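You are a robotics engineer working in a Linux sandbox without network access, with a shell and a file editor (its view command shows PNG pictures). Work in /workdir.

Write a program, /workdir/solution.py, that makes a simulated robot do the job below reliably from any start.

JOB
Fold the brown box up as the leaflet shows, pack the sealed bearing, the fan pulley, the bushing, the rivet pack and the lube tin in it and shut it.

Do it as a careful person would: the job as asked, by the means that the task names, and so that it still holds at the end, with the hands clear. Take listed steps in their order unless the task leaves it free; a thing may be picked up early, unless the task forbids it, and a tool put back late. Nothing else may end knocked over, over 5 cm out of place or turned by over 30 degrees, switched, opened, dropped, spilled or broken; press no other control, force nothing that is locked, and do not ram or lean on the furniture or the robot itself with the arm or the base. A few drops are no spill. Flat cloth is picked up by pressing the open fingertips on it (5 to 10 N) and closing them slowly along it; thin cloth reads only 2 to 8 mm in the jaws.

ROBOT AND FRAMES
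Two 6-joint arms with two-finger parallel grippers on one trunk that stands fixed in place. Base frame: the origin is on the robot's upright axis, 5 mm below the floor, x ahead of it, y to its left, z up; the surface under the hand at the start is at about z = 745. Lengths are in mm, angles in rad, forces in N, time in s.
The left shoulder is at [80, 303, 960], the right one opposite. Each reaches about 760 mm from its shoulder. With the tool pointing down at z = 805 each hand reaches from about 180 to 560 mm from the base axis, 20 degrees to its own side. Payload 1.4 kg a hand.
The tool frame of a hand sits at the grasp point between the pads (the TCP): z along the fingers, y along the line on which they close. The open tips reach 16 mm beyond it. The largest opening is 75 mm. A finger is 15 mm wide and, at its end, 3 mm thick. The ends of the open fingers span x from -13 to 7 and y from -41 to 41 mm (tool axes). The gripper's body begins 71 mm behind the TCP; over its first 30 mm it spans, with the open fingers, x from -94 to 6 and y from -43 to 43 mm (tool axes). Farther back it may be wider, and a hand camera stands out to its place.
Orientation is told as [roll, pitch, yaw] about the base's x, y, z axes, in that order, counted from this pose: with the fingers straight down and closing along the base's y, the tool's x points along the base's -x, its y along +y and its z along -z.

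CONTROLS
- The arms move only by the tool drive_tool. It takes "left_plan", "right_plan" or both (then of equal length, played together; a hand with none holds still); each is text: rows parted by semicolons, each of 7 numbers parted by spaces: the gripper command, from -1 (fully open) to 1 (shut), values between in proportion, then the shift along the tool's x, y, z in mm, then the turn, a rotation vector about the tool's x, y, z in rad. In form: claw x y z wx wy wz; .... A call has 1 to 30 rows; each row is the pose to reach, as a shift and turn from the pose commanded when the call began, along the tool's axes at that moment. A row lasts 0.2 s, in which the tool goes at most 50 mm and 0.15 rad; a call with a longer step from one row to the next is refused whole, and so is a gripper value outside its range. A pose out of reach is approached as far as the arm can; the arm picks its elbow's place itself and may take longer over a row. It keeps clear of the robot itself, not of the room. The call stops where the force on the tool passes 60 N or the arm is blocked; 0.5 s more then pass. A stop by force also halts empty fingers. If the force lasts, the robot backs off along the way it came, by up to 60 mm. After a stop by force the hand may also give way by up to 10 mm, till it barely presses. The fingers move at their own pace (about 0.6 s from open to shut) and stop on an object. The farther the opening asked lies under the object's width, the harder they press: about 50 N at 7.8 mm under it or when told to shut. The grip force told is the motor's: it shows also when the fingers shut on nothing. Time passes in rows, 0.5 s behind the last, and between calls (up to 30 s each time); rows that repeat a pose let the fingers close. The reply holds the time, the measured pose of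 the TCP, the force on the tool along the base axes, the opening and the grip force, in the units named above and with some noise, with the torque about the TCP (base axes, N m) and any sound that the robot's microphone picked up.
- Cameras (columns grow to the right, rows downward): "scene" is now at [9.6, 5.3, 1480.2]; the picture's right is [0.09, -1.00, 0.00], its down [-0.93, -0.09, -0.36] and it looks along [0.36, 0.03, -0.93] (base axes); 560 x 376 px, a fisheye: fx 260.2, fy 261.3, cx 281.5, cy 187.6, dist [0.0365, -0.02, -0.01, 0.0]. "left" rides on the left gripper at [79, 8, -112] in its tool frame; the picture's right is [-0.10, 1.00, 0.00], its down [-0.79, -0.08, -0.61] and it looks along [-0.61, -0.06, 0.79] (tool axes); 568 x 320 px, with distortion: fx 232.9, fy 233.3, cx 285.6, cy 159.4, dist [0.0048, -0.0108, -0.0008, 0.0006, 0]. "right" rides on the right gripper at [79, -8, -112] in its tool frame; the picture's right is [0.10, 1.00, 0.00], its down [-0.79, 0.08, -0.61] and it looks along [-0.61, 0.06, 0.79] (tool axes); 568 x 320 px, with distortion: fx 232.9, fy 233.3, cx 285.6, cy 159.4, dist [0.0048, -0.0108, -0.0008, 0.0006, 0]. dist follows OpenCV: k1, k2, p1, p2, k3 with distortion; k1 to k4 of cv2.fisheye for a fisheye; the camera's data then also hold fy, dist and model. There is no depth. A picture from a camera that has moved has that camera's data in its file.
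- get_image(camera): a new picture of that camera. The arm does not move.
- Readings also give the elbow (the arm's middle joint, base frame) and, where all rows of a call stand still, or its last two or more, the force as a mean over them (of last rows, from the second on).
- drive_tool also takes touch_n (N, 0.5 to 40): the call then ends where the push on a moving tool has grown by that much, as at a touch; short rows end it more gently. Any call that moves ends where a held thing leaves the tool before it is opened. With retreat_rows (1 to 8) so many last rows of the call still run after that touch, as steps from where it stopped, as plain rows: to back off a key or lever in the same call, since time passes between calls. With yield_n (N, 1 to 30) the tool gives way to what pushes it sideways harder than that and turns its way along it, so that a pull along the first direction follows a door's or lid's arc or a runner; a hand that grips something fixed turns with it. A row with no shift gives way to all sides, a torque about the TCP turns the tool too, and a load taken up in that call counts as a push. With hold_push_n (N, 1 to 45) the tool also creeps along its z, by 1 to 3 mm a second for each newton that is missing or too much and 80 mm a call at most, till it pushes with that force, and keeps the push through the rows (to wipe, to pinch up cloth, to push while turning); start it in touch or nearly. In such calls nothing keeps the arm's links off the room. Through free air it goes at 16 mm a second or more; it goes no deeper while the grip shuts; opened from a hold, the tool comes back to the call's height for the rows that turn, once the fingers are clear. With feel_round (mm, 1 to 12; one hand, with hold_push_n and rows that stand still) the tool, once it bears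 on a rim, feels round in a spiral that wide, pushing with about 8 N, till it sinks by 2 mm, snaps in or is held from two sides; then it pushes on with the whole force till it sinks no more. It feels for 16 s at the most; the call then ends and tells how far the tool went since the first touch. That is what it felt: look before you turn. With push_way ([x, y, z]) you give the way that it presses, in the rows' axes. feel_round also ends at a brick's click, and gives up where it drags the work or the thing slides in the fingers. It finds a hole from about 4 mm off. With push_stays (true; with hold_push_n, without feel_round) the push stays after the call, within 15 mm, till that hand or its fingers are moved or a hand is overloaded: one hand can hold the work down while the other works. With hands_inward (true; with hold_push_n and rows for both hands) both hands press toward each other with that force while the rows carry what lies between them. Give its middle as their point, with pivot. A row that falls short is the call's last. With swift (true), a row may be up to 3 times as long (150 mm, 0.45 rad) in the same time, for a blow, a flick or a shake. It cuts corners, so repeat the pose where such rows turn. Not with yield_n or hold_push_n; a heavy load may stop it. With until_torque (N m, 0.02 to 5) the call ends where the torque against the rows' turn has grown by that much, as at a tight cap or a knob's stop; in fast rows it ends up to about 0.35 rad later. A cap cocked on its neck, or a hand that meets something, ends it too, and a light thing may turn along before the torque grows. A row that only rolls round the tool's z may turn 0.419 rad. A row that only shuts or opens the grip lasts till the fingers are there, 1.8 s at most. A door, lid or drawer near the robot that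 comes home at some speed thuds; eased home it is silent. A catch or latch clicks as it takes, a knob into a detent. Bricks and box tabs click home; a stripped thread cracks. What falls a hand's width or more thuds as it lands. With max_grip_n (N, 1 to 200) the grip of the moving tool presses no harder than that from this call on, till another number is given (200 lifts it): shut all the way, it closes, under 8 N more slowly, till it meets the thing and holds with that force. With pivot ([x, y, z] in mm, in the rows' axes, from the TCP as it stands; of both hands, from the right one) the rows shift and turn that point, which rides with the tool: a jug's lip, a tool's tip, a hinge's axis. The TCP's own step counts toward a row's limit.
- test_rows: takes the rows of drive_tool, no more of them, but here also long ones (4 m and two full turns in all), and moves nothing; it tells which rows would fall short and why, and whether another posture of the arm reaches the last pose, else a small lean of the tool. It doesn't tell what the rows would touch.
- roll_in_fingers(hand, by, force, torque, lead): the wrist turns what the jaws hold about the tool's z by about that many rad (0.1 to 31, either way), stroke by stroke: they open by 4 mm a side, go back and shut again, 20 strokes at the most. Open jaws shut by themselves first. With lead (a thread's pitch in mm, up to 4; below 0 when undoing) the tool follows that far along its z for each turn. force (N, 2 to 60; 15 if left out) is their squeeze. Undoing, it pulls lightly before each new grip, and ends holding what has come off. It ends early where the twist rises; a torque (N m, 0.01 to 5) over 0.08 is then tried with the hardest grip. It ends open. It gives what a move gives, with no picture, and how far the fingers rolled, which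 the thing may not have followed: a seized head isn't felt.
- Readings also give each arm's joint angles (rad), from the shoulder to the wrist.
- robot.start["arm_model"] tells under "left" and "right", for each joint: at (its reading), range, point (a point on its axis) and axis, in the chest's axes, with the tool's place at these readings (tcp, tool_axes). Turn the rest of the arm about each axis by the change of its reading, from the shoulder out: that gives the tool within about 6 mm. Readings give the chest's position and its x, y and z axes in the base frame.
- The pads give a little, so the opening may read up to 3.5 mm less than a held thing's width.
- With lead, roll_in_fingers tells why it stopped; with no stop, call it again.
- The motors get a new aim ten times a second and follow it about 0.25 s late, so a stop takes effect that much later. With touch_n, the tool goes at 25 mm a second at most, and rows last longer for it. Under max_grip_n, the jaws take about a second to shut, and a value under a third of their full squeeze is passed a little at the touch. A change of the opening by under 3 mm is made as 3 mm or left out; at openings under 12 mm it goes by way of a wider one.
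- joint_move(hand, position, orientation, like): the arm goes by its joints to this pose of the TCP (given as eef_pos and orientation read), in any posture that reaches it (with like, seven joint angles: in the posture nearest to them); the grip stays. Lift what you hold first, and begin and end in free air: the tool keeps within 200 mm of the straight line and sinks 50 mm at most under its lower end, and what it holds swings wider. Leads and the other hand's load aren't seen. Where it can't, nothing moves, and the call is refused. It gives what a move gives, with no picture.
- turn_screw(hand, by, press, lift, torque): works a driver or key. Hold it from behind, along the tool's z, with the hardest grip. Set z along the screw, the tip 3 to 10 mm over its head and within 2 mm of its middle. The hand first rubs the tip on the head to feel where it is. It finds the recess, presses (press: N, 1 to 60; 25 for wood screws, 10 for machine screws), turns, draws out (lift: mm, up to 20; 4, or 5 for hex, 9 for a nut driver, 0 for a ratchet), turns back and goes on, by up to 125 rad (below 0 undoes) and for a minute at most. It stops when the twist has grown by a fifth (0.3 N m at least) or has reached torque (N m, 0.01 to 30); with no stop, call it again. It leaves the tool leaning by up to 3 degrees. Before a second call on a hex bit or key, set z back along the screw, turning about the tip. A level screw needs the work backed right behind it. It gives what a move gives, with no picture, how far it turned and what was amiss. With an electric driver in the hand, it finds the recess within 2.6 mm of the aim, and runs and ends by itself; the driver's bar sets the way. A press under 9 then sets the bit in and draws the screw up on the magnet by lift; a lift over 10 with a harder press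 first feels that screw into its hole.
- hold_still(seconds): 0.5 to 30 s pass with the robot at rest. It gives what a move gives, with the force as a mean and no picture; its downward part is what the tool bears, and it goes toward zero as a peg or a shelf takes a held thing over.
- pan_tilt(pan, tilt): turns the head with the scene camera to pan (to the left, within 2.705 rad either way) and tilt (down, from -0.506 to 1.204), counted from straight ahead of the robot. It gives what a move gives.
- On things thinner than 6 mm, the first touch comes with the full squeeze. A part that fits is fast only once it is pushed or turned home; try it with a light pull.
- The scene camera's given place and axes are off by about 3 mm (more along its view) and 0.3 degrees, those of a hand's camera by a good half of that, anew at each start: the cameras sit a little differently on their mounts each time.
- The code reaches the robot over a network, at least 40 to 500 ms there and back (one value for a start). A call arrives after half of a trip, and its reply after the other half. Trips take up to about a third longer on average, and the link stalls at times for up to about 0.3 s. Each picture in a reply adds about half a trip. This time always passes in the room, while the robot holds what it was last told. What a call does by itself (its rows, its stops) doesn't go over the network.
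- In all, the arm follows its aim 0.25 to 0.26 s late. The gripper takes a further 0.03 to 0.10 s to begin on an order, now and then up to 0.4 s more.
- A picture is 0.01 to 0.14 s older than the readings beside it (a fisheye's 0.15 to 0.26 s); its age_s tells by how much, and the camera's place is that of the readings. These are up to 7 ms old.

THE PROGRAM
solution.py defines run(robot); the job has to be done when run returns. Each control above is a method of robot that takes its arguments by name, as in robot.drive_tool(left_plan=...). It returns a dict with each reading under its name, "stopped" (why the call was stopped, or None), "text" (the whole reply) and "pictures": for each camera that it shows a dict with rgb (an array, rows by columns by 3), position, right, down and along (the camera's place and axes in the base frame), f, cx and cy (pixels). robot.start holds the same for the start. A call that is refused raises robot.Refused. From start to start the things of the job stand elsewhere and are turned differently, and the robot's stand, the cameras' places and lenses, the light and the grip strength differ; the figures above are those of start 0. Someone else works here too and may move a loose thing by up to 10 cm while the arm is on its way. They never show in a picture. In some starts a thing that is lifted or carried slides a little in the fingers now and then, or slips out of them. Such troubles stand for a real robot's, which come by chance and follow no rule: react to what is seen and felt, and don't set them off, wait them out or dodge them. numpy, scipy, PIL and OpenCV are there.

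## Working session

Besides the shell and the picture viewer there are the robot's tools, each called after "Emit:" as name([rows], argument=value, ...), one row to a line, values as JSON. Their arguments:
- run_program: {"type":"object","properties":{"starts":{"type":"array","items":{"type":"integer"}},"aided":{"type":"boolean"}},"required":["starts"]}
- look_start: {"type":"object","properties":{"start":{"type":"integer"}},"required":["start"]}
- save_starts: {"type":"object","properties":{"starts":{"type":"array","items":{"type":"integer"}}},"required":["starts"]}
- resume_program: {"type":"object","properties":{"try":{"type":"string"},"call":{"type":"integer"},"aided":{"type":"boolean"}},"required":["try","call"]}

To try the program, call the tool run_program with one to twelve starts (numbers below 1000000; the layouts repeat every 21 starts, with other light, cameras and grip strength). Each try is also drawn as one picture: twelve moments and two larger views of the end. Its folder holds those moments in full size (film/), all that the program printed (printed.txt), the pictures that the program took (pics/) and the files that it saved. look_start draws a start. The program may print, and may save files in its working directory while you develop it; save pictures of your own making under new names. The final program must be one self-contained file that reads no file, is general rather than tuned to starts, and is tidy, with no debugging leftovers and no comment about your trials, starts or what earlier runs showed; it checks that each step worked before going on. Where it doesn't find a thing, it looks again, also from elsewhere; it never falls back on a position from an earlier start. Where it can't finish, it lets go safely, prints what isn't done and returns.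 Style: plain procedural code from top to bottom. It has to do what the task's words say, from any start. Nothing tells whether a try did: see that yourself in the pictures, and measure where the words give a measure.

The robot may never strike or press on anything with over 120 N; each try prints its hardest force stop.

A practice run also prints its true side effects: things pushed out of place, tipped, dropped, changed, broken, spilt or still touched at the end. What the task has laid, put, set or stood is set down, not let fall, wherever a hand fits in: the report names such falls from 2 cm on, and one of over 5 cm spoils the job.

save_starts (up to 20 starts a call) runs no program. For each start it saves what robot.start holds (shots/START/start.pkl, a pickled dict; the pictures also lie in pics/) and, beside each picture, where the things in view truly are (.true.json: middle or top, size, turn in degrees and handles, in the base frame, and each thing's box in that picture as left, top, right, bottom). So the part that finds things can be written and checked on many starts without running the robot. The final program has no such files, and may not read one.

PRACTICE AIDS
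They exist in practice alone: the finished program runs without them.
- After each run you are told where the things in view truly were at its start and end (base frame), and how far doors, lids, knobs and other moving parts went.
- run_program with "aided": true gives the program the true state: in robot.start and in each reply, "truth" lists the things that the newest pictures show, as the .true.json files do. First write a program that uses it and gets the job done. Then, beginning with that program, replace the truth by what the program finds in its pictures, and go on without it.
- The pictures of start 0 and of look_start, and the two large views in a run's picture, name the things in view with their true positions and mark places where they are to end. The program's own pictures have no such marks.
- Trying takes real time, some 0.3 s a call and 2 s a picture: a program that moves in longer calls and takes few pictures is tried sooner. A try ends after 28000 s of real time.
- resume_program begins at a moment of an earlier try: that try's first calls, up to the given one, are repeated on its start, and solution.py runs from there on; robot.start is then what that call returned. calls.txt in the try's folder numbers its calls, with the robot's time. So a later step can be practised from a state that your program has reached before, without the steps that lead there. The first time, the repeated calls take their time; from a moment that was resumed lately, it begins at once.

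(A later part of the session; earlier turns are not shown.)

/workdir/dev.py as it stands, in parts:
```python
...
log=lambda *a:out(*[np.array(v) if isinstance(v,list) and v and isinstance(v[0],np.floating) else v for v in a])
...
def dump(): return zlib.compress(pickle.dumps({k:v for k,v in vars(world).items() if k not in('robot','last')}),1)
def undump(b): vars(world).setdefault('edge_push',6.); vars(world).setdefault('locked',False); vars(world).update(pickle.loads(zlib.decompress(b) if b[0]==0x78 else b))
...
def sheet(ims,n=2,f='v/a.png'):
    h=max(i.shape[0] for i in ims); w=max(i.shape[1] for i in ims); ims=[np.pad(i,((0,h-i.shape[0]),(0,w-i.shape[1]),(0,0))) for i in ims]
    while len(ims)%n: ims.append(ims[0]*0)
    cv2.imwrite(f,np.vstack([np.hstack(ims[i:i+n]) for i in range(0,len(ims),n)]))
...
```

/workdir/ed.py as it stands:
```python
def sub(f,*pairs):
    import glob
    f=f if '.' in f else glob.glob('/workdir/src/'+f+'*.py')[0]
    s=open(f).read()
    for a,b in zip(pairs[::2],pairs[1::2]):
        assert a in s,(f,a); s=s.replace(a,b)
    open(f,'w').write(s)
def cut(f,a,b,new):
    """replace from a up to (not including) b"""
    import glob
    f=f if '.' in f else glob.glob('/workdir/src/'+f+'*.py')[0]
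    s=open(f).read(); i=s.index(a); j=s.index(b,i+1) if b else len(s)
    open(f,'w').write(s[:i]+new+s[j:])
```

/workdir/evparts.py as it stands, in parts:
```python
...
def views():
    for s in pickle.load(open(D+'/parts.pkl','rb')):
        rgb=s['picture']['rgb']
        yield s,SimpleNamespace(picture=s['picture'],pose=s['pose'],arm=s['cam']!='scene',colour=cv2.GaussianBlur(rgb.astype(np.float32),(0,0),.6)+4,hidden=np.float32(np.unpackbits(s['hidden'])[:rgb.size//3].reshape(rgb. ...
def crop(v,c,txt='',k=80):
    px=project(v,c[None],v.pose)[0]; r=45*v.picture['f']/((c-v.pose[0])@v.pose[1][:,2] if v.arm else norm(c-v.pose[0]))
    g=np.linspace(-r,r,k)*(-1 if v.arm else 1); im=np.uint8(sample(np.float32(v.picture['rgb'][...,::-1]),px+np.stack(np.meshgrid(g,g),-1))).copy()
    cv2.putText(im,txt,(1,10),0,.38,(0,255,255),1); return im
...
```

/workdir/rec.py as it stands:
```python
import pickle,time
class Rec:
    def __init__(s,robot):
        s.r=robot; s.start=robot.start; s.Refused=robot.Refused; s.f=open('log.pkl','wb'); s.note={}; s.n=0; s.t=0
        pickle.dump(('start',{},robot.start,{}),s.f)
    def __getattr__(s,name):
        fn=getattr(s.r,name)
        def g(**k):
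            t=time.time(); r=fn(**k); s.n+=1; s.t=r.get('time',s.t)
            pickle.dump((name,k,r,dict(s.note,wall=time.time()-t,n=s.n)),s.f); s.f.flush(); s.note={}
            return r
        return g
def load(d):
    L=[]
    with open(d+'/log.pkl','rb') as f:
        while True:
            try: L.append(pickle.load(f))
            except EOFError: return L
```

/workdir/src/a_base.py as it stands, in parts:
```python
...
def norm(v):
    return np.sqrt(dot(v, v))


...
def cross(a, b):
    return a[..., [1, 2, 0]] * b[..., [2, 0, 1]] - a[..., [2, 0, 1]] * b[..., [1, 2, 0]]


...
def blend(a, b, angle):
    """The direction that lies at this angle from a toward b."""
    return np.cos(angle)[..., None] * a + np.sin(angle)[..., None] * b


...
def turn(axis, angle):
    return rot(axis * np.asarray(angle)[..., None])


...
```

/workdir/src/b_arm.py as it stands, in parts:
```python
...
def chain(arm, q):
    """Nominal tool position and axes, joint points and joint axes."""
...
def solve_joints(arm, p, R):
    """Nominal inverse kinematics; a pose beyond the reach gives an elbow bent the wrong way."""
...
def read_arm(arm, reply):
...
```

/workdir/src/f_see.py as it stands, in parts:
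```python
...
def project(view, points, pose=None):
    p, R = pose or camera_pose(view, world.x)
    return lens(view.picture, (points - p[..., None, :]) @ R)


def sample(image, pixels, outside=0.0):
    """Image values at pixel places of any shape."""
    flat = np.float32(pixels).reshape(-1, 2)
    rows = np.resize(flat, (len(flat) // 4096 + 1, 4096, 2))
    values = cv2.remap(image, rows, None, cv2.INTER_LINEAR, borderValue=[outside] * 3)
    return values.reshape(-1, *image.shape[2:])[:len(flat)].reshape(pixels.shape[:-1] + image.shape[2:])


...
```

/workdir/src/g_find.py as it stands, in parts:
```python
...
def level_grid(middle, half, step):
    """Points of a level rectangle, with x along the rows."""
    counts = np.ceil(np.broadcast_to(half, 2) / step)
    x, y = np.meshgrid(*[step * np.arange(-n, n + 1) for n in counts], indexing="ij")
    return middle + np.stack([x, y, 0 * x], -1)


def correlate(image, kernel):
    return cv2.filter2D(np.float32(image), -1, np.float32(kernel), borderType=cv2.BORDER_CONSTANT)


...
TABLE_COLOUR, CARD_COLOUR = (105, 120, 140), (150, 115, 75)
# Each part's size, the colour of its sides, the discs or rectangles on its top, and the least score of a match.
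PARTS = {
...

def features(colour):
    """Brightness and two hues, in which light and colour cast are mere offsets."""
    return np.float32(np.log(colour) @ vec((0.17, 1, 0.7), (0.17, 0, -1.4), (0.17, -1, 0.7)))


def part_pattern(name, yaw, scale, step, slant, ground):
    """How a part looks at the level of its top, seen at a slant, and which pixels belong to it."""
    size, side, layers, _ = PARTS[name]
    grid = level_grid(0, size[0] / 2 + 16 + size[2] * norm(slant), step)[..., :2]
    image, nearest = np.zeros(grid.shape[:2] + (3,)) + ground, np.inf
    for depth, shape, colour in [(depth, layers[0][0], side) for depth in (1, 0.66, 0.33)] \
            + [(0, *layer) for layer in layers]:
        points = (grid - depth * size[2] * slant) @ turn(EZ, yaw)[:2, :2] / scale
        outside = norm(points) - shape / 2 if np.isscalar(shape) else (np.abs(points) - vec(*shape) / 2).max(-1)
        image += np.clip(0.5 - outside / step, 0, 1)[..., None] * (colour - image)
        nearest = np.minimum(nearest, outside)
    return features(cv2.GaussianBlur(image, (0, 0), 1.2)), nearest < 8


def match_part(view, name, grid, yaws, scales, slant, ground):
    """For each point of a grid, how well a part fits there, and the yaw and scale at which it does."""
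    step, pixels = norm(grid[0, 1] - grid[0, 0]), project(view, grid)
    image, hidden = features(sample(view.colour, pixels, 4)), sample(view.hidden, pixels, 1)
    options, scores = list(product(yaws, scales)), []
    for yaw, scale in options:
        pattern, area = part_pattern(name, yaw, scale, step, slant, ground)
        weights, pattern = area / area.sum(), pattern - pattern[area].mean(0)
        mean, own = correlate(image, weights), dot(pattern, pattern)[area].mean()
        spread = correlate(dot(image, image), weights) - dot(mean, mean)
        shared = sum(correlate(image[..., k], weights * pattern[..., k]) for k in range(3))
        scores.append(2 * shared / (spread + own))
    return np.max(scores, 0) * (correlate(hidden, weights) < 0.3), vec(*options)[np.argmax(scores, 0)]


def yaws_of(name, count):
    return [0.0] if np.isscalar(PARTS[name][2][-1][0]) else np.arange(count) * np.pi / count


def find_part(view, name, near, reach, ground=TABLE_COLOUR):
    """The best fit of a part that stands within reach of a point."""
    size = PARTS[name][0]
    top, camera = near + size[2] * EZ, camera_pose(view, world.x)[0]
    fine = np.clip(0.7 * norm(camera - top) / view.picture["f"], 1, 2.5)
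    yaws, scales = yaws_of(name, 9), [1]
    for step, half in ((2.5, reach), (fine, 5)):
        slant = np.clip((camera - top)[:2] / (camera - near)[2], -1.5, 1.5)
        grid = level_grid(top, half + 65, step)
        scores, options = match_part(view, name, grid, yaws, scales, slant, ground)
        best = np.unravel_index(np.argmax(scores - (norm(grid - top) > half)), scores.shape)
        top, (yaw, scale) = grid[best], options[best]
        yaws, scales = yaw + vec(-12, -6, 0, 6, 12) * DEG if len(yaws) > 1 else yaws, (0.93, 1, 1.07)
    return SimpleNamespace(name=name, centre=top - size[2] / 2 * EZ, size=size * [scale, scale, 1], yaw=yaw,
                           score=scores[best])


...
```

View /workdir/v/a.png

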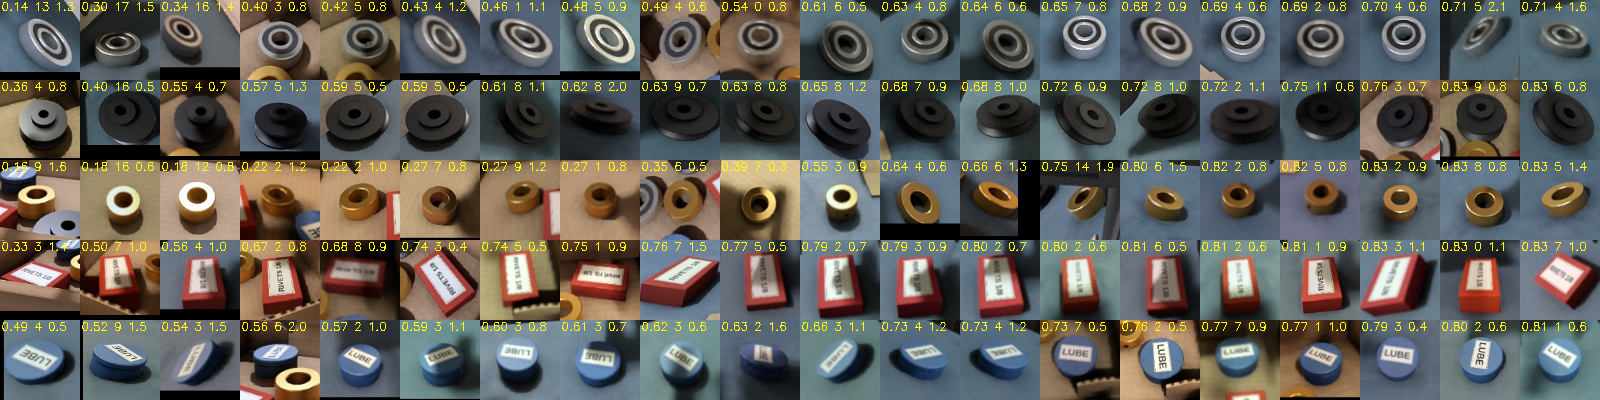

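```bash
cd /workdir && python - <<'E'
from ed import *
sub('g_find','''def part_pattern(''','''def edge_field(image, step):
    """The direction of the edges in a picture of features, whichever side is the brighter."""
    along, across = np.gradient(image, step, axis=(0, 1))
    total = dot(along, along) + dot(across, across) + EDGE_EPS ** 2
    return np.dstack([dot(along, along) - dot(across, across), 2 * dot(along, across)]) / total[..., None]


def likeness(image, pattern, area):
    """For each pixel: 1 if the image round it equals the pattern but for an offset, and 0 if it is unrelated."""
    weights, pattern = area / area.sum(), pattern - pattern[area].mean(0)
    mean, own = correlate(image, weights), dot(pattern, pattern)[area].mean()
    spread = correlate(dot(image, image), weights) - dot(mean, mean)
    return 2 * sum(correlate(image[..., k], weights * pattern[..., k]) for k in range(image.shape[2])) / (spread + own)


EDGE_EPS, EDGE_W = 0.04, 0.5


def part_pattern(''')
cut('g_find','''        weights, pattern = area / area.sum(), pattern - pattern[area].mean(0)
        mean, own''','''def yaws_of''','''        parts.append((likeness(image, pattern, area), likeness(edges, edge_field(pattern, step), area)))
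        scores.append((1 - EDGE_W) * parts[-1][0] + EDGE_W * parts[-1][1])
    world.dbg = np.array(parts), np.argmax(scores, 0)
    return np.max(scores, 0) * (correlate(hidden, area / area.sum()) < 0.3), vec(*options)[np.argmax(scores, 0)]


''')
sub('g_find','''    options, scores = list(product(yaws, scales)), []
''','''    edges, options, scores = edge_field(image, step), list(product(yaws, scales)), []
    parts = []
''')
sub('g_find','score=scores[best])','score=scores[best], dbg=world.dbg[0][world.dbg[1][best]][(slice(None), *best)])')
E
cat ed.py | head -20
cat > ev2.py <<'E'
from evparts import *
from multiprocessing import Pool
cv2.setNumThreads(1)
for a in sys.argv[1:]: exec(a,vars(dev))
def one(sv):
    s,v=sv; R=[]
    for i in s['items']:
        base=i['c']-PARTS[i['name']][0][2]/2*EZ; d=norm(base-v.pose[0]); sl=norm((v.pose[0]-base)[:2])/(v.pose[0]-base)[2]
        if v.arm and (d>400 or sl>1.8): continue
        g=CARD_COLOUR if i['box'] else TABLE_COLOUR
        f=dev.find_part(v,i['name'],base,14,g)
        w=SimpleNamespace(**vars(v)); w.hidden=v.hidden.copy()
        px=project(v,np.vstack([i['c']+z*EZ+(PARTS[i['name']][0][0]/2+3)*blend(EX,EY,HEADINGS) for z in(-8,8)]),v.pose); cv2.fillConvexPoly(w.hidden,cv2.convexHull(np.int32(px)),1)
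        o=dev.find_part(w,i['name'],base,130,g)
        R.append(dict(name=i['name'],arm=v.arm,box=i['box'],t=f.score,td=f.dbg,err=norm((f.centre-i['c'])[:2]),f=o.score,fd=o.dbg,d=d,tc=crop(v,i['c'],'%d %d e%d'%(*(100*f.dbg),norm((f.centre-i['c'])[:2]))),fc=crop(v,o.centre,'F%d %d'%tuple(100*o.dbg))))
    return R
R=sum(Pool(2).imap(one,views(),4),[])
pickle.dump(R,open('ev2.pkl','wb')); ims=[]
for n in PARTS:
    for a in(1,0):
        r=[x for x in R if x['name']==n and x['arm']==a]; P=lambda k,q,b=0:np.percentile([x[k]*100 for x in r if x['box']==b],q).round().astype(int)
        print(n[:7],'hand' if a else 'head',len(r),'true',P('t',[0,10,50]),'false',P('f',[50,90,100]),'| box',P('t',[0,50],1),P('f',[50,100],1),'lost',sum(x['t']<x['f'] for x in r),'err>12',sum(x['err']>12 for x in r))
        ims+=[x['tc'] for x in sorted(r,key=lambda x:x['t'])[:6]]+[x['fc'] for x in sorted(r,key=lambda x:-x['f'])[:4]]
sheet(ims,20)
E
time python ev2.py EDGE_W=0; python ev2.py
```

```text
def sub(f,*pairs):
    import glob
    f=f if '.' in f else glob.glob('/workdir/src/'+f+'*.py')[0]
    s=open(f).read()
    for a,b in zip(pairs[::2],pairs[1::2]):
        assert a in s,(f,a); s=s.replace(a,b)
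    open(f,'w').write(s)
def cut(f,a,b,new):
    """replace from a up to (not including) b"""
    import glob
    f=f if '.' in f else glob.glob('/workdir/src/'+f+'*.py')[0]
    s=open(f).read(); i=s.index(a); j=s.index(b,i+1) if b else len(s)
    open(f,'w').write(s[:i]+new+s[j:])
sealed  hand 46 true [14 42 67] false [25 41 75] | box [40 45] [20 60] lost 5 err>12 10
sealed  head 29 true [37 61 76] false [29 44 50] | box [53 59] [62 68] lost 3 err>12 5
fan pul hand 38 true [40 57 70] false [30 42 56] | box [36 55] [27 33] lost 0 err>12 1
fan pul head 33 true [57 67 90] false [25 46 55] | box [68 80] [52 57] lost 0 err>12 0
bushing hand 41 true [55 66 82] false [24 34 43] | box [16 27] [32 36] lost 9 err>12 2
bushing head 22 true [82 82 87] false [37 41 43] | box [37 46] [31 40] lost 0 err>12 0
rivet p hand 31 true [56 77 81] false [23 28 33] | box [33 67] [35 43] lost 0 err>12 0
rivet p head 37 true [66 79 83] false [21 29 38] | box [70 76] [40 46] lost 0 err>12 1
lube ti hand 34 true [49 56 66] false [31 41 43] | box [73 77] [20 35] lost 0 err>12 0
lube ti head 30 true [73 75 79] false [31 40 51] | box [68 74] [36 49] lost 0 err>12 1
sealed  hand 46 true [44 52 68] false [19 44 66] | box [51 55] [30 60] lost 2 err>12 7
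sealed  head 29 true [43 55 66] false [32 45 57] | box [54 54] [71 74] lost 3 err>12 5
fan pul hand 38 true [39 51 63] false [23 32 38] | box [42 53] [17 34] lost 0 err>12 0
fan pul head 33 true [59 67 84] false [28 48 54] | box [65 79] [57 64] lost 0 err>12 0
bushing hand 41 true [58 66 78] false [25 38 39] | box [29 39] [21 33] lost 0 err>12 0
bushing head 22 true [82 83 87] false [48 51 55] | box [43 50] [33 34] lost 0 err>12 0
rivet p hand 31 true [59 70 77] false [15 21 26] | box [39 63] [25 33] lost 0 err>12 0
rivet p head 37 true [65 80 82] false [19 25 34] | box [69 77] [38 44] lost 0 err>12 5
lube ti hand 34 true [48 53 65] false [22 34 34] | box [67 69] [16 30] lost 0 err>12 0
lube ti head 30 true [71 73 76] false [23 34 35] | box [72 78] [37 50] lost 0 err>12 1
real	1m16.:00s
user	2m30.840s
sys	0m1.026s
```

View /workdir/v/a.png

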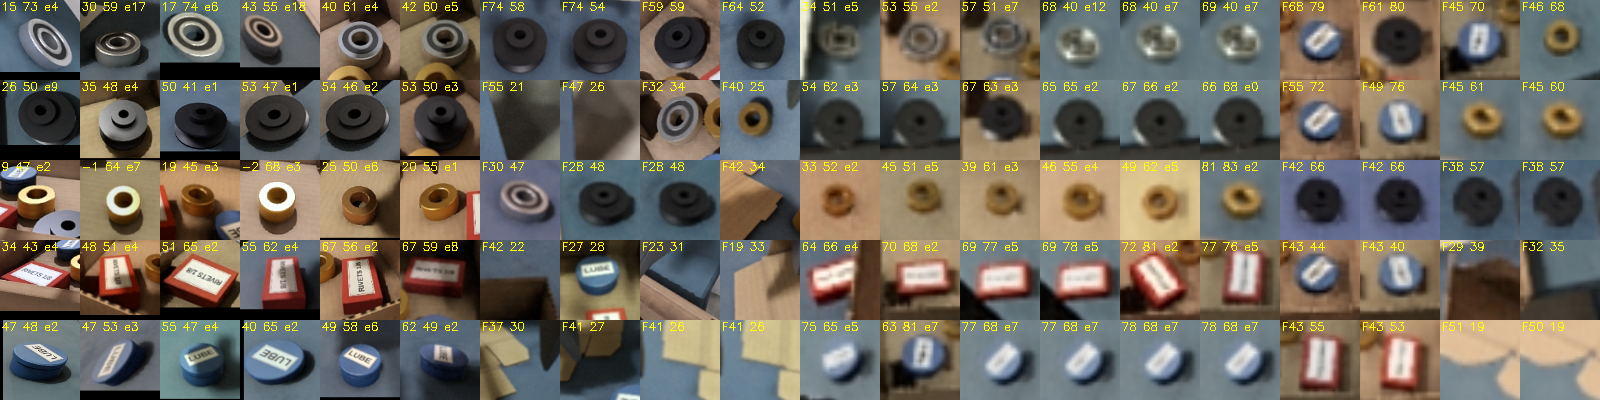

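```bash
cd /workdir && cat > t2.py <<'E'
from evparts import *
import collections
dev.EDGE_W=.7
A=collections.defaultdict(list)
for s,v in views():
    for i in s['items']:
        n=i['name']; base=i['c']-PARTS[n][0][2]/2*EZ; d=norm(base-v.pose[0]); sv=(v.pose[0]-base)[:2]/(v.pose[0]-base)[2]; sl=norm(sv)
        if not v.arm or d>330 or sl>1.3 or i['box']: continue
        f=dev.find_part(v,n,base,12)
        top=f.centre+PARTS[n][0][2]/2*EZ; sc=f.size[0]/PARTS[n][0][0]
        yaw=f.yaw if n in('rivet pack','lube tin') else np.arctan2(sv[1],sv[0])
        g=top+level_grid(0,50,.5)@turn(EZ,yaw).T*sc
        im=np.log(sample(v.colour,project(v,g,v.pose),4)); ring=(norm(level_grid(0,50,.5))>44)
        A[n].append((im-np.median(im[ring],0),sl,sc,np.median(im[ring],0),i['size']))
ims=[]
for n in PARTS:
    m=np.exp(np.median([a[0] for a in A[n]],0))*TABLE_COLOUR; print(n,len(A[n]),'slant',np.median([a[1] for a in A[n]]).round(2),'size ratio',np.median([a[2]*PARTS[n][0][0]/max(a[4][:2]) for a in A[n]]).round(2),np.exp(np.median([a[3] for a in A[n]],0)))
    print(' '.join('%d:%s'%(r,','.join('%d'%c for c in m[100+2*r,100])) for r in range(0,44,3)))
    ims.append(cv2.resize(np.uint8(np.clip(m[...,::-1]*.9,0,255)),(300,300)))
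sheet(ims,5)
E
python t2.py
```

```text
sealed bearing 18 slant 0.83 size ratio 1.01 [ 86.2 105.2 121.1]
0:77,77,79 3:50,57,66 6:44,51,61 9:87,81,82 12:192,181,176 15:142,138,133 18:63,57,59 21:151,142,138 24:203,193,183 27:147,146,151 30:126,129,136 33:109,113,121 36:85,96,113 39:91,100,115 42:97,110,129
fan pulley 24 slant 0.79 size ratio 0.98 [ 83.3 100.7 114.7]
0:14,12,13 3:45,41,42 6:61,59,61 9:58,54,56 12:34,31,32 15:25,24,25 18:44,40,42 21:52,48,48 24:57,51,52 27:58,53,54 30:51,48,51 33:47,45,50 36:59,55,59 39:77,81,94 42:76,80,94
bushing 13 slant 0.77 size ratio 0.98 [ 96.8 113.4 135.5]
0:35,24,19 3:27,26,17 6:18,15,15 9:46,32,21 12:141,100,54 15:160,111,58 18:166,115,60 21:119,92,50 24:93,70,39 27:88,68,38 30:76,61,35 33:73,85,94 36:88,100,119 39:94,107,125 42:98,112,131
rivet pack 16 slant 0.75 size ratio 1.01 [102.4 126.  136.4]
0:176,171,174 3:196,188,202 6:163,160,163 9:168,163,167 12:172,169,176 15:167,163,171 18:162,154,160 21:189,184,195 24:219,184,186 27:178,98,95 30:144,103,109 33:108,114,134 36:106,117,137 39:107,118,138 42:107,119,139
lube tin 15 slant 0.66 size ratio 0.97 [103.6 122.3 133. ]
0:171,166,179 3:145,150,157 6:149,143,151 9:172,160,176 12:177,165,182 15:185,184,184 18:213,212,228 21:112,138,180 24:104,131,177 27:98,120,145 30:101,117,138 33:104,119,139 36:107,120,140 39:109,123,141 42:109,123,143
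```

View /workdir/v/a.png

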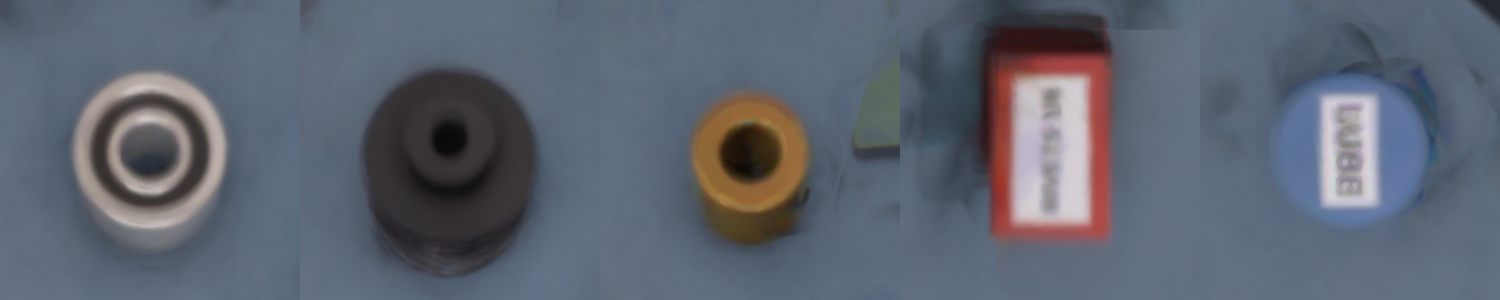

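```bash
cd /workdir && python - <<'E'
from ed import *
cut('g_find',"# Each part's size","def features",'''# Each part's size, the colour of its sides, the discs or rectangles on its top (width, colour, height over it),
# and the least score of a match.
PARTS = {
    "sealed bearing": (vec(52, 52, 16), (118, 118, 122), [(52, (190, 182, 175), 0), (40, (60, 55, 55), 0),
                                                          (29, (190, 182, 175), 0), (19, (62, 64, 70), 0)], 0.5),
    "fan pulley": (vec(56, 56, 16), (42, 40, 44), [(56, (54, 50, 50), 0), (29, (28, 27, 28), 0),
                                                   (29, (59, 56, 57), 6), (11, (14, 13, 14), 6)], 0.58),
    "bushing": (vec(38, 38, 17), (92, 70, 38), [(38, (160, 115, 60), 0), (20, (45, 35, 25), 0)], 0.58),
    "rivet pack": (vec(62, 40, 21), (120, 40, 38), [((62, 40), (175, 65, 60), 0), ((49, 26), (203, 201, 202), 0)], 0.52),
    "lube tin": (vec(50, 50, 20), (55, 78, 115), [(50, (100, 128, 172), 0), ((37, 19), (195, 193, 203), 0)], 0.56)}


''')
sub('g_find','''    for depth, shape, colour in [(depth, layers[0][0], side) for depth in (1, 0.66, 0.33)] \\
            + [(0, *layer) for layer in layers]:
        points = (grid - depth * size[2] * slant) @ turn(EZ, yaw)[:2, :2] / scale''','''    for shape, colour, height in [(layers[0][0], side, -share * size[2]) for share in (1, 0.66, 0.33)] + layers:
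        points = (grid + height * slant) @ turn(EZ, yaw)[:2, :2] / scale''')
E
python ev2.py; python ev2.py EDGE_EPS=.025
```

```text
sealed  hand 46 true [46 54 72] false [22 45 58] | box [52 57] [20 52] lost 0 err>12 7
sealed  head 29 true [48 60 71] false [32 47 58] | box [54 55] [66 72] lost 3 err>12 5
fan pul hand 38 true [41 60 73] false [22 36 39] | box [49 62] [18 38] lost 0 err>12 0
fan pul head 33 true [59 65 86] false [27 47 51] | box [66 79] [58 65] lost 0 err>12 0
bushing hand 41 true [61 68 81] false [25 39 40] | box [31 44] [26 36] lost 0 err>12 0
bushing head 22 true [85 86 89] false [47 50 54] | box [50 56] [37 42] lost 0 err>12 0
rivet p hand 31 true [60 72 79] false [18 22 29] | box [41 66] [29 34] lost 0 err>12 0
rivet p head 37 true [67 82 84] false [19 25 34] | box [71 79] [40 45] lost 0 err>12 5
lube ti hand 34 true [49 54 65] false [23 35 36] | box [66 70] [16 29] lost 0 err>12 0
lube ti head 30 true [72 74 78] false [25 36 38] | box [74 80] [38 51] lost 0 err>12 1
sealed  hand 46 true [48 55 71] false [23 46 59] | box [52 57] [30 54] lost 0 err>12 7
sealed  head 29 true [51 63 73] false [35 50 62] | box [58 58] [66 73] lost 3 err>12 5
fan pul hand 38 true [40 60 72] false [23 37 41] | box [49 63] [18 40] lost 0 err>12 0
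fan pul head 33 true [60 66 87] false [29 52 55] | box [67 80] [58 65] lost 0 err>12 0
bushing hand 41 true [62 68 81] false [26 41 42] | box [33 45] [25 36] lost 0 err>12 0
bushing head 22 true [86 86 89] false [51 54 56] | box [54 60] [39 45] lost 0 err>12 0
rivet p hand 31 true [59 72 78] false [15 22 28] | box [40 65] [29 34] lost 0 err>12 0
rivet p head 37 true [68 83 86] false [21 28 35] | box [73 79] [41 46] lost 0 err>12 5
lube ti hand 34 true [50 55 66] false [23 35 36] | box [68 71] [18 29] lost 0 err>12 0
lube ti head 30 true [75 77 79] false [26 33 38] | box [75 81] [39 52] lost 0 err>12 1
```

```bash
cd /workdir && grep -v "^cal\|^saw\|^leaf" runs/066_start33/log.txt | cut -c1-170; cat tips.py; cat src/b_arm.py
```

```text
blank 0.64
## 47 fold the left side t95
plan fold the left side r [-25.0,1.0,0.5] [] 0.53
L50 0.97 @498,-20,-3 err5,-4,0,0
short 2.2
short 2.3
short 1.9
 edge [58.5,50.0,15.8] tip -111,-32,-5 F -7,0,37 Ls=23 box=(487,-17,743,-4,0)
 pinch 19 [58.5,48.1] want 43 tip -109,-30,-1 F -4,1,29 Ls=6
L64 0.97 Ls7
short 1.6
short 1.5
 edge [66.2,64.4,15.0] tip -91,-29,-6 F -8,1,32 Ls=28
 pinch 19 [66.2,49.6] want 50 tip -101,-27,-1 F -2,1,28 Ls=47
L77 0.97 Ls21
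 pinch 22 [68.1,54.8] want 67 tip -85,-27,-1 F -4,0,30 Ls=70
L86 0.97 Ls32(36)
 pinch 26 [58.8,37.0] want 84 tip -82,-28,-1 F -2,0,29 Ls=102
L95 0.94 Ls45(56) err8,-3,0,0
 pinch 33 [53.6,31.4] want 115 tip -74,-27,-1 F -5,0,31 Ls=122
L104 0.95 Ls62(67)
 pinch 44 [55.1,29.2] want 140 tip -64,-26,-1 F -2,0,30 Lbe=-9 Lfe=-9 Ls=139
L114 0.97 Ls83 @491,-21,-4 err4,-3,0,0
## 118 fold the right side t218
slide [410. -120. -3.]
carry 39.76654653634273 4.17
park fan pulley r [442.5 -299. 741.8 0. 0.3] [375. -475. 741.8 0. 0.3]
see fan pulley 0.88 [0. -1.] 52.0 err [4. -5.]
 at tip -34,-274,1 F 0,1,2 Lbe=0 Lfe=0 Ls=82
width 52.2
 put tip -97,-449,0 F -2,1,4 
see fan pulley 0.90 [-1. 2.5] 52.0 err [3. -6.]
carry 39.95925242477131 4.1
park bushing r [344.5 -218.5 741.8 2.9 0.4] [450. -525. 741.8 0. 0.4]
see bushing 0.55 [-1. 1.] 35.0 err [2. -4.]
 at tip -138,-208,1 F 0,0,2 
width 34.8
 put tip -17,-496,1 F -2,0,3 
see bushing 0.86 [0. 0.] 35.0 err [2. -7.]
choose slide the box l [0.0,0.0,-1.0,0.2] 0.99
L153 0.96 @412,-117,-3
plan fold the right side r [0.0,-1.0,0.2] [] 0.68
 edge [np.float64(66.92268050715494),61.0,15.3] tip 83,-2,-4 F 8,0,28 Rs=21 box=(410,-114,743,-3,0)
 pinch 19 [np.float64(66.92268050715494),47.4] want 43 tip 87,-2,-3 F 2,1,20 Rs=16
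L167 0.95 Rs24(16)
 pinch 23 [67.3,44.0] want 71 tip 85,0,-2 F 5,1,17 Rs=46 box=(397,-112,743,-3,0)
L176 0.93 Rs37(26) @403,-115,-3
 pinch 28 [65.1,44.0] want 95 tip 86,2,7 F 1,-1,3 Rs=49 box=(381,-109,743,-4,0)
L185 0.74 Rs14(34) @387,-112,-4 err8,-4,0,0
 pinch 20 [54.0,47.7] want 58 tip 102,7,3 F 2,2,3 Rs=23 box=(313,-98,743,-12,0)
L194 0.71 Rs29(25) @319,-102,-12 err13,-5,0,0
 pinch 25 [54.0,41.1] want 79 tip 124,19,2 F 2,2,7 Rs=21 box=(265,-89,743,-18,0)
HEARD heard: thud
L203 0.76 Rs42 @130,-102,-2 err-142,-102,649,151
CUT right hand out of reach,approached as far as the arm can ["row 6 (row 6: the arm would meet the robot's body; short by 9.0 mm and 0.035 rad)"]
 pinch 31 [46.6,32.9] want 115 tip 170,37,-1 F -14,-2,29 box=(272,0,94,-153,152)
CUT right hand out of reach,approached as far as the arm can ["row 1 (row 1: the arm would meet the robot's body; short by 46.0 mm and 0.105 rad)"]
CUT stopped in row 4 (right hand): the arm was blocked (hand on something outside); the commanded pose is now the measured one []
CUT right hand out of reach,approached as far as the arm can ["row 4 (row 4: the arm would meet the robot's body; short by 26.0 mm and 0.105 rad)"]
POOR 0.11
L217 0.41 Rs62 @116,-105,-3 err-156,-105,649,150
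TROUBLE the box does not look as it should
CUT right hand out of reach,approached as far as the arm can ["row 1 (row 1: the arm would meet the robot's body; short by 19.0 mm and 0.07 rad)"]
L225 0.75 B43 @68,-128,3 err-204,-128,649,156
## 225 fold the right side t417
slide [410. -120. -3.]
TROUBLE no arm has room to slide the box
L228 0.75 Rbe-3
## 228 fold the right side t417
slide [410. -120. -3.]
TROUBLE no arm has room to slide the box
L231 0.77
## 231 fold the right side t417
slide [410. -120. -3.]
TROUBLE no arm has room to slide the box
L234 0.75
## 234 fold the right side t417
slide [410. -120. -3.]
TROUBLE no arm has room to slide the box
L237 0.75 Rfe-3
## 237 fold the right side t417
slide [410. -120. -3.]
TROUBLE no arm has room to slide the box
L240 0.76
## 240 end t417
"""fingertip places in the box frame for logged calls: tips.py RUN a:b (call numbers)"""
import sys,glob,rec
from dev import *
d=sorted(glob.glob(f'runs/{sys.argv[1]}*'))[-1]; L=rec.load(d)
I=lambda v:','.join('%.0f'%x for x in v)
for rng in sys.argv[2:]:
  a,b=[int(v) for v in rng.split(':')]
  for n,k,r,note in L[1:]:
    i=note['n']
    if i>b: break
    if 'world' in note: undump(note['world'])
    for arm in getattr(world,'arms',[]):
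        if 'left_eef_pos' in r: read_arm(arm,r)
        if arm.hand+'_plan' in k:
            rows=k[arm.hand+'_plan'].split(';'); row=np.array(rows[-1].split(),float); p,R=chain(arm,arm.command)[:2]
            arm.command=solve_joints(arm,p+R@row[1:4],R@rot(row[4:]))
            if i<a: continue
            p,R=tool_pose(arm); c,Rb=box_pose(); t=[Rb.T@(p+R@vec(1+6*np.sign(-R[2,0]),s*arm.read_gap/2,16)-c) for s in(-1,1)]
            print(i,arm.hand[0],len(rows),*['%s,%.1f'%(I(v[:2]),v[2]) for v in t],'gap',arm.read_gap,arm.read_grip,'F',I(Rb.T@r[arm.hand+'_contact_force']),'lead',I(Rb.T@(chain(arm,arm.command)[0]-arm.read_p)),trs(r))
    if n=='get_image' and i>=a: print(i,'look',k['camera'],world.x[BOX][:3],trs(r))
# ---------------------------------------------------------------- arm model

JOINTS = [0, 1, 3, 4, 5, 6]
SHOULDER = vec(60, 300, 0)                              # the left one, from the chest
SHOULDER_OUT, UPPER_ARM, FOREARM, FOREARM_BEND, WRIST = 20, 264, 252.2, 0.2402, 74
WRIST_TO_TCP = vec(44, 0, 166.3)
LINK_MASS = vec(0.1, 1.4, 1.0, 0.45, 0.35, 0.9)
STIFFNESS = vec(80, 80, 80, 10, 10, 10)                 # N m per rad of command lead
FRICTION = vec(7, 5, 9, 13, 17, 12) * 1e-3              # lead that sets an unloaded joint moving
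LOAD_FRICTION = vec(2, 2.4, 2.2, 12, 12, 12) * 1e-3     # more lead per N m of load
LASH_TORQUE = vec(0.3, 0.3, 0.3, 0.1, 0.1, 0.1)
NO_FORCE = np.zeros(6)                                  # a force, and the tool point it acts at

# An arm's calibration: joint zeros, flex, backlash, shoulder shift and tilt, camera mount.
ZERO, FLEX, LASH, SHIFT, TILT, MOUNT = (slice(0, 6), slice(6, 12), slice(12, 18), slice(18, 21),
                                        slice(21, 24), slice(24, 30))
CAL_MEAN = np.r_[np.zeros(6), -1e-3 * vec(1, 1, 1, 5, 5, 5), np.full(6, -1e-3), np.zeros(12)]
CAL_SPREAD = np.r_[vec(20, 20, 20, 45, 45, 45) * 1e-3, vec(0.5, 0.5, 0.6, 3, 3, 3) * 1e-3,
                   np.full(6, 1e-3), 12, 10, 8, 0.015, 0.015, 1e-4, 1.8, 1.8, 2.0, np.full(3, 0.004)]


def make_arm(start, hand, first_index):
    side = 1 if hand == "left" else -1
    arm = SimpleNamespace(
        hand=hand, side=side, cal=slice(first_index, first_index + len(CAL_MEAN)),
        shoulder=np.array(start["chest position"]) + SHOULDER * [1, side, 1],
        limits=np.array(start["arm_model"][hand]["range"])[JOINTS],
        extra=np.zeros((2, 6)), gap=75.0, way=np.zeros(6), load=None)
    arm.limits[1, 0] = -0.58                            # farther back, the upper arm meets the trunk
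    read_arm(arm, start)
    arm.command = arm.q.copy()
    return arm


def chain(arm, q):
    """Nominal tool position and axes, joint points and joint axes."""
    q1, q2, q3, q4, q5, q6 = np.moveaxis(q, -1, 0)
    out, across = blend(EX, EY, -arm.side * q1), blend(EY, -EX, -arm.side * q1)
    shoulder = arm.shoulder + SHOULDER_OUT * out
    elbow = shoulder + UPPER_ARM * blend(EZ, out, q2)
    wrist = elbow + FOREARM * blend(EZ, out, q2 + q3 - FOREARM_BEND)
    ahead = blend(EZ, out, q2 + q3 + q4)
    under = cross(across, ahead)
    hand = wrist + WRIST * ahead
    z = blend(ahead, across, arm.side * (q5 - np.pi / 2))
    x = blend(under, cross(z, under), -arm.side * q6)
    R = np.stack([x, cross(z, x), z], -1)
    points = np.stack([arm.shoulder + 0 * out, shoulder, elbow, wrist, hand - 58 * under, hand], -2)
    axes = np.stack([0 * out - arm.side * EZ, across, across, across, -arm.side * under,
                     -arm.side * z], -2)
    return hand + R @ WRIST_TO_TCP, R, points, axes


def solve_joints(arm, p, R):
    """Nominal inverse kinematics; a pose beyond the reach gives an elbow bent the wrong way."""
    hand = p - R @ WRIST_TO_TCP - arm.shoulder
    heading = np.arctan2(hand[..., 1], hand[..., 0])
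    out, across = blend(EX, EY, heading), blend(EY, -EX, heading)
    x, z = R[..., 0], R[..., 2]
    slope = np.pi - np.arctan2(dot(z, out), -z[..., 2])
    ahead = blend(EZ, out, slope)
    under = cross(across, ahead)
    wrist = hand - WRIST * ahead - SHOULDER_OUT * out
    cosine = (dot(wrist, wrist) - UPPER_ARM ** 2 - FOREARM ** 2) / (2 * UPPER_ARM * FOREARM)
    bend = np.arccos(np.clip(cosine, -1, 1)) - np.maximum(cosine - 1, 0)
    q2 = np.arctan2(dot(wrist, out), wrist[..., 2]) \
        - np.arctan2(FOREARM * np.sin(bend), UPPER_ARM + FOREARM * np.cos(bend))
    q3 = bend + FOREARM_BEND
    return np.stack([-arm.side * heading, q2, q3, slope - q2 - q3,
                     np.pi / 2 + arm.side * np.arcsin(np.clip(dot(z, across), -1, 1)),
                     -arm.side * np.arctan2(dot(x, cross(z, under)), dot(x, under))], -1)


def joint_loads(arm, q, force=NO_FORCE):
    """Motor torques that bear the arm's weight, and those that exert a force at the fingertips."""
    p, R, points, axes = chain(arm, q)
    centres = (points[..., [1, 1, 2, 5, 5, 5], :] + points[..., [1, 2, 3, 5, 5, 5], :]) / 2
    centres[..., 5, :] += R @ vec(12, 0, 45)
    outer = np.triu(np.ones((6, 6))) * LINK_MASS
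    weight = 9.81e-3 * cross(axes, outer @ centres - outer.sum(1)[:, None] * points)[..., 2]
    contact = (p + apply(R, force[..., 3:]))[..., None, :]
    return weight, 1e-3 * dot(cross(axes, contact - points), force[..., None, :3])


def strain(arm, q, push):
    """How near a push comes to the command lead at which the robot takes the arm for blocked."""
    lead = push / STIFFNESS
    return np.maximum(np.abs(lead).max(-1) / 0.29, norm(chain(arm, q + lead)[0] - chain(arm, q)[0]) / 160)


def joint_error(cal, torque):
    """True minus read joint angles."""
    return cal[..., ZERO] + cal[..., FLEX] * torque + cal[..., LASH] * np.tanh(torque / LASH_TORQUE)


def true_chain(arm, q, cal=None):
    """Tool position, tool axes and joint points in the room, for true joint angles."""
    cal = world.x[arm.cal] if cal is None else cal
    p, R, points, _ = chain(arm, q)
    tilt, origin = rot(cal[..., TILT]), arm.shoulder + cal[..., SHIFT]
    return (apply(tilt, p - arm.shoulder) + origin, tilt @ R,
            (points - arm.shoulder) @ inverse(tilt) + origin[..., None, :])


def true_joints_for(arm, p, R):
    cal = world.x[arm.cal]
    back = rot(-cal[TILT])
    return solve_joints(arm, apply(back, p - cal[SHIFT] - arm.shoulder) + arm.shoulder, back @ R)


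def motor_torque(arm):
    return joint_loads(arm, arm.q)[0] + STIFFNESS * (arm.command - arm.q)


def true_joints(arm):
    return arm.q + joint_error(world.x[arm.cal], motor_torque(arm))


def tool_pose(arm):
    return true_chain(arm, true_joints(arm))[:2]


def tool_point(arm, point):
    p, R = tool_pose(arm)
    return p + R @ point


def read_arm(arm, reply):
    arm.read_p = np.array(reply[arm.hand + "_eef_pos"])
    arm.read_R = Rotation.from_euler("xyz", reply[arm.hand + "_orientation"]).as_matrix() @ TOOL_DOWN
    arm.q = solve_joints(arm, arm.read_p, arm.read_R)
    arm.read_gap = reply[arm.hand + "_finger_gap"]
    arm.read_grip = reply[arm.hand + "_grip_force"]
```

```bash
cd /workdir && python tips.py 066_start33 157:184 | cut -c1-150; cat > t3.py <<'E'
import rec,sys
from dev import *
L=rec.load('runs/066_start33')
for n,k,r,note in L[1:]:
    i=note['n']
    if i>182: break
    if 'world' in note: undump(note['world'])
    if i<157: continue
    arm=world.arms[1]
    if 'left_eef_pos' in r: read_arm(arm,r)
    if 'right_plan' in k:
        row=np.array(k['right_plan'].split(';')[-1].split(),float); p,R=chain(arm,arm.command)[:2]; arm.command=solve_joints(arm,p+R@row[1:4],R@rot(row[4:]))
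    if n!='get_image' and i in(160,161,162,163,170,171,172,179,180,181):
        p,_,points,axes=chain(arm,arm.q); tq=1e-3*cross(axes,p-points)@r['right_contact_force']+axes@r['right_wrist_torque']
        print(i,n,r['stopped'],'q',(arm.q*100).round(),'K lead',STIFFNESS*(arm.command-arm.q),'read',-tq)
E
python t3.py
```

```text
157 r 7 165,2,4.5 90,2,5.7 gap 75.1 0.1 F -6,-1,1 lead -0,-1,-8 Ls=82 box=(407,-113,743,-3,0)
158 r 8 154,-2,-8.9 80,-2,-5.4 gap 74.4 0.1 F -6,-1,31 lead -24,-16,-98 
159 r 5 150,-2,-8.1 83,-2,-4.9 gap 67.7 6.2 F -4,-1,29 lead -24,-15,-99 
160 r 2 144,-3,-12.0 82,-3,-8.5 gap 62.5 13.2 F 7,1,33 lead -77,-24,-103 box=(410,-114,743,-3,0)
161 r 9 141,-2,9.3 82,-2,-3.9 gap 61.0 15.3 F 8,-0,28 lead -115,-41,-88 Rs=21
162 r 4 130,-2,23.8 86,-2,-2.5 gap 51.4 0.0 F 4,1,19 lead -110,-48,-87 Rs=16
164 r 8 160,1,32.4 89,1,11.4 gap 74.7 0.1 F -3,-1,2 lead -8,-5,-13 
165 r 4 156,-0,75.0 84,-1,55.7 gap 74.7 0.2 F -1,0,-2 lead 3,1,21 
166 look scene [ 411.2 -117.5  743.3] 
167 look right [ 411.2 -117.5  743.3] 
168 r 8 155,-3,11.4 80,-2,9.5 gap 74.7 0.1 F -0,-1,1 lead -4,1,-16 
169 r 8 151,-1,-3.4 77,-1,-4.5 gap 74.4 0.1 F 0,1,29 lead -39,-21,-95 
170 r 5 145,-1,-3.0 78,-1,-3.2 gap 67.3 9.2 F -0,1,32 lead -36,-21,-96 
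171 r 7 127,-0,26.2 79,-0,-2.4 gap 56.2 5.7 F 4,2,21 lead -109,-49,-87 Rs=58
173 r 8 158,0,31.9 86,1,11.0 gap 75.1 0.0 F -4,-2,1 lead -8,-4,-13 Rs=26 box=(397,-112,743,-3,0)
174 r 4 154,2,76.2 82,2,56.4 gap 75.1 0.1 F 0,0,-3 lead -0,7,21 
175 look scene [ 412.7 -117.5  743.3] 
176 look right [ 412.7 -117.5  743.3] 
177 r 8 138,-2,13.2 63,-1,11.4 gap 75.1 0.2 F 0,-0,2 lead -4,1,-17 
178 r 8 136,1,-1.1 62,2,-2.9 gap 74.7 0.0 F 1,-0,30 lead -37,-21,-91 
179 r 5 128,1,-3.6 63,1,-4.2 gap 65.1 10.7 F -0,-1,30 lead -33,-21,-89 
180 r 7 107,2,24.5 63,3,-2.2 gap 51.4 5.8 F 4,1,21 lead -115,-53,-86 Rs=73
182 r 9 201,38,168.7 144,43,120.6 gap 74.7 0.0 F -0,-1,-2 lead -64,-36,-126 Rs=34 box=(379,-108,743,-4,0)
183 r 4 183,32,255.8 129,39,204.5 gap 74.7 0.0 F 4,2,-0 lead -40,-25,-130 
184 look scene [ 403.2 -115.   743.3] 
160 drive_tool None q [  41.  116.   93.   99.  141. -110.] K lead [ 0.5 14.4  9.2 -0.3 -0.6 -0.1] read [ 1.3 16.3  9.   0.5 -0.6  0.1]
161 drive_tool None q [  47.   88.  147.   50.  154. -106.] K lead [ 1.8 12.3  9.4  1.4 -0.7  0.6] read [ 1.6 13.4  8.9  2.1 -1.1  0.7]
162 drive_tool None q [  53.   71.  189.   -3.  171. -107.] K lead [ 1.2  9.6  7.3  2.3 -0.9  0.5] read [ 0.5  9.1  6.7  2.6 -1.   0.5]
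163 hold_still None q [  53.   71.  189.   -3.  171. -106.] K lead [ 1.1  9.6  7.1  2.3 -0.9  0.5] read [ 0.3  9.5  6.5  2.5 -1.   0.6]
170 drive_tool None q [  42.  107.  109.   87.  144. -109.] K lead [-0.2 13.7  6.2 -1.2  0.  -0.2] read [-0.3 14.2  6.8 -0.8  0.  -0.2]
171 drive_tool None q [  54.   70.  191.   -4.  171. -105.] K lead [ 1.   9.9  7.4  2.2 -0.9  0.4] read [ 0.2 10.2  7.5  2.9 -1.   0.6]
172 hold_still None q [  54.   71.  192.   -7.  172. -105.] K lead [ 1.   9.3  6.6  2.5 -1.   0.4] read [ 0.8  8.5  6.5  2.7 -1.1  0.6]
179 drive_tool None q [  44.  101.  121.   80.  145. -106.] K lead [-0.2 13.4  5.4 -1.1  0.1 -0.2] read [ 0.3 12.7  6.  -0.8 -0.2 -0.1]
180 drive_tool None q [  57.   67.  199.   -9.  173. -101.] K lead [ 1.3  9.8  8.   2.3 -1.   0.8] read [ 0.6  9.8  7.2  2.9 -1.2  0.8]
181 hold_still stopped (right hand): the force on the tool passed its limit at 60 N (the readings are from after the stop); the commanded pose is now the measured one q [  57.   66.  199.  -13.  175. -101.] K lead [ 1.5 10.1  8.   2.7 -1.2  0.8] read [ 0.4  1.2  0.8  0.3 -0.3  0.1]
```

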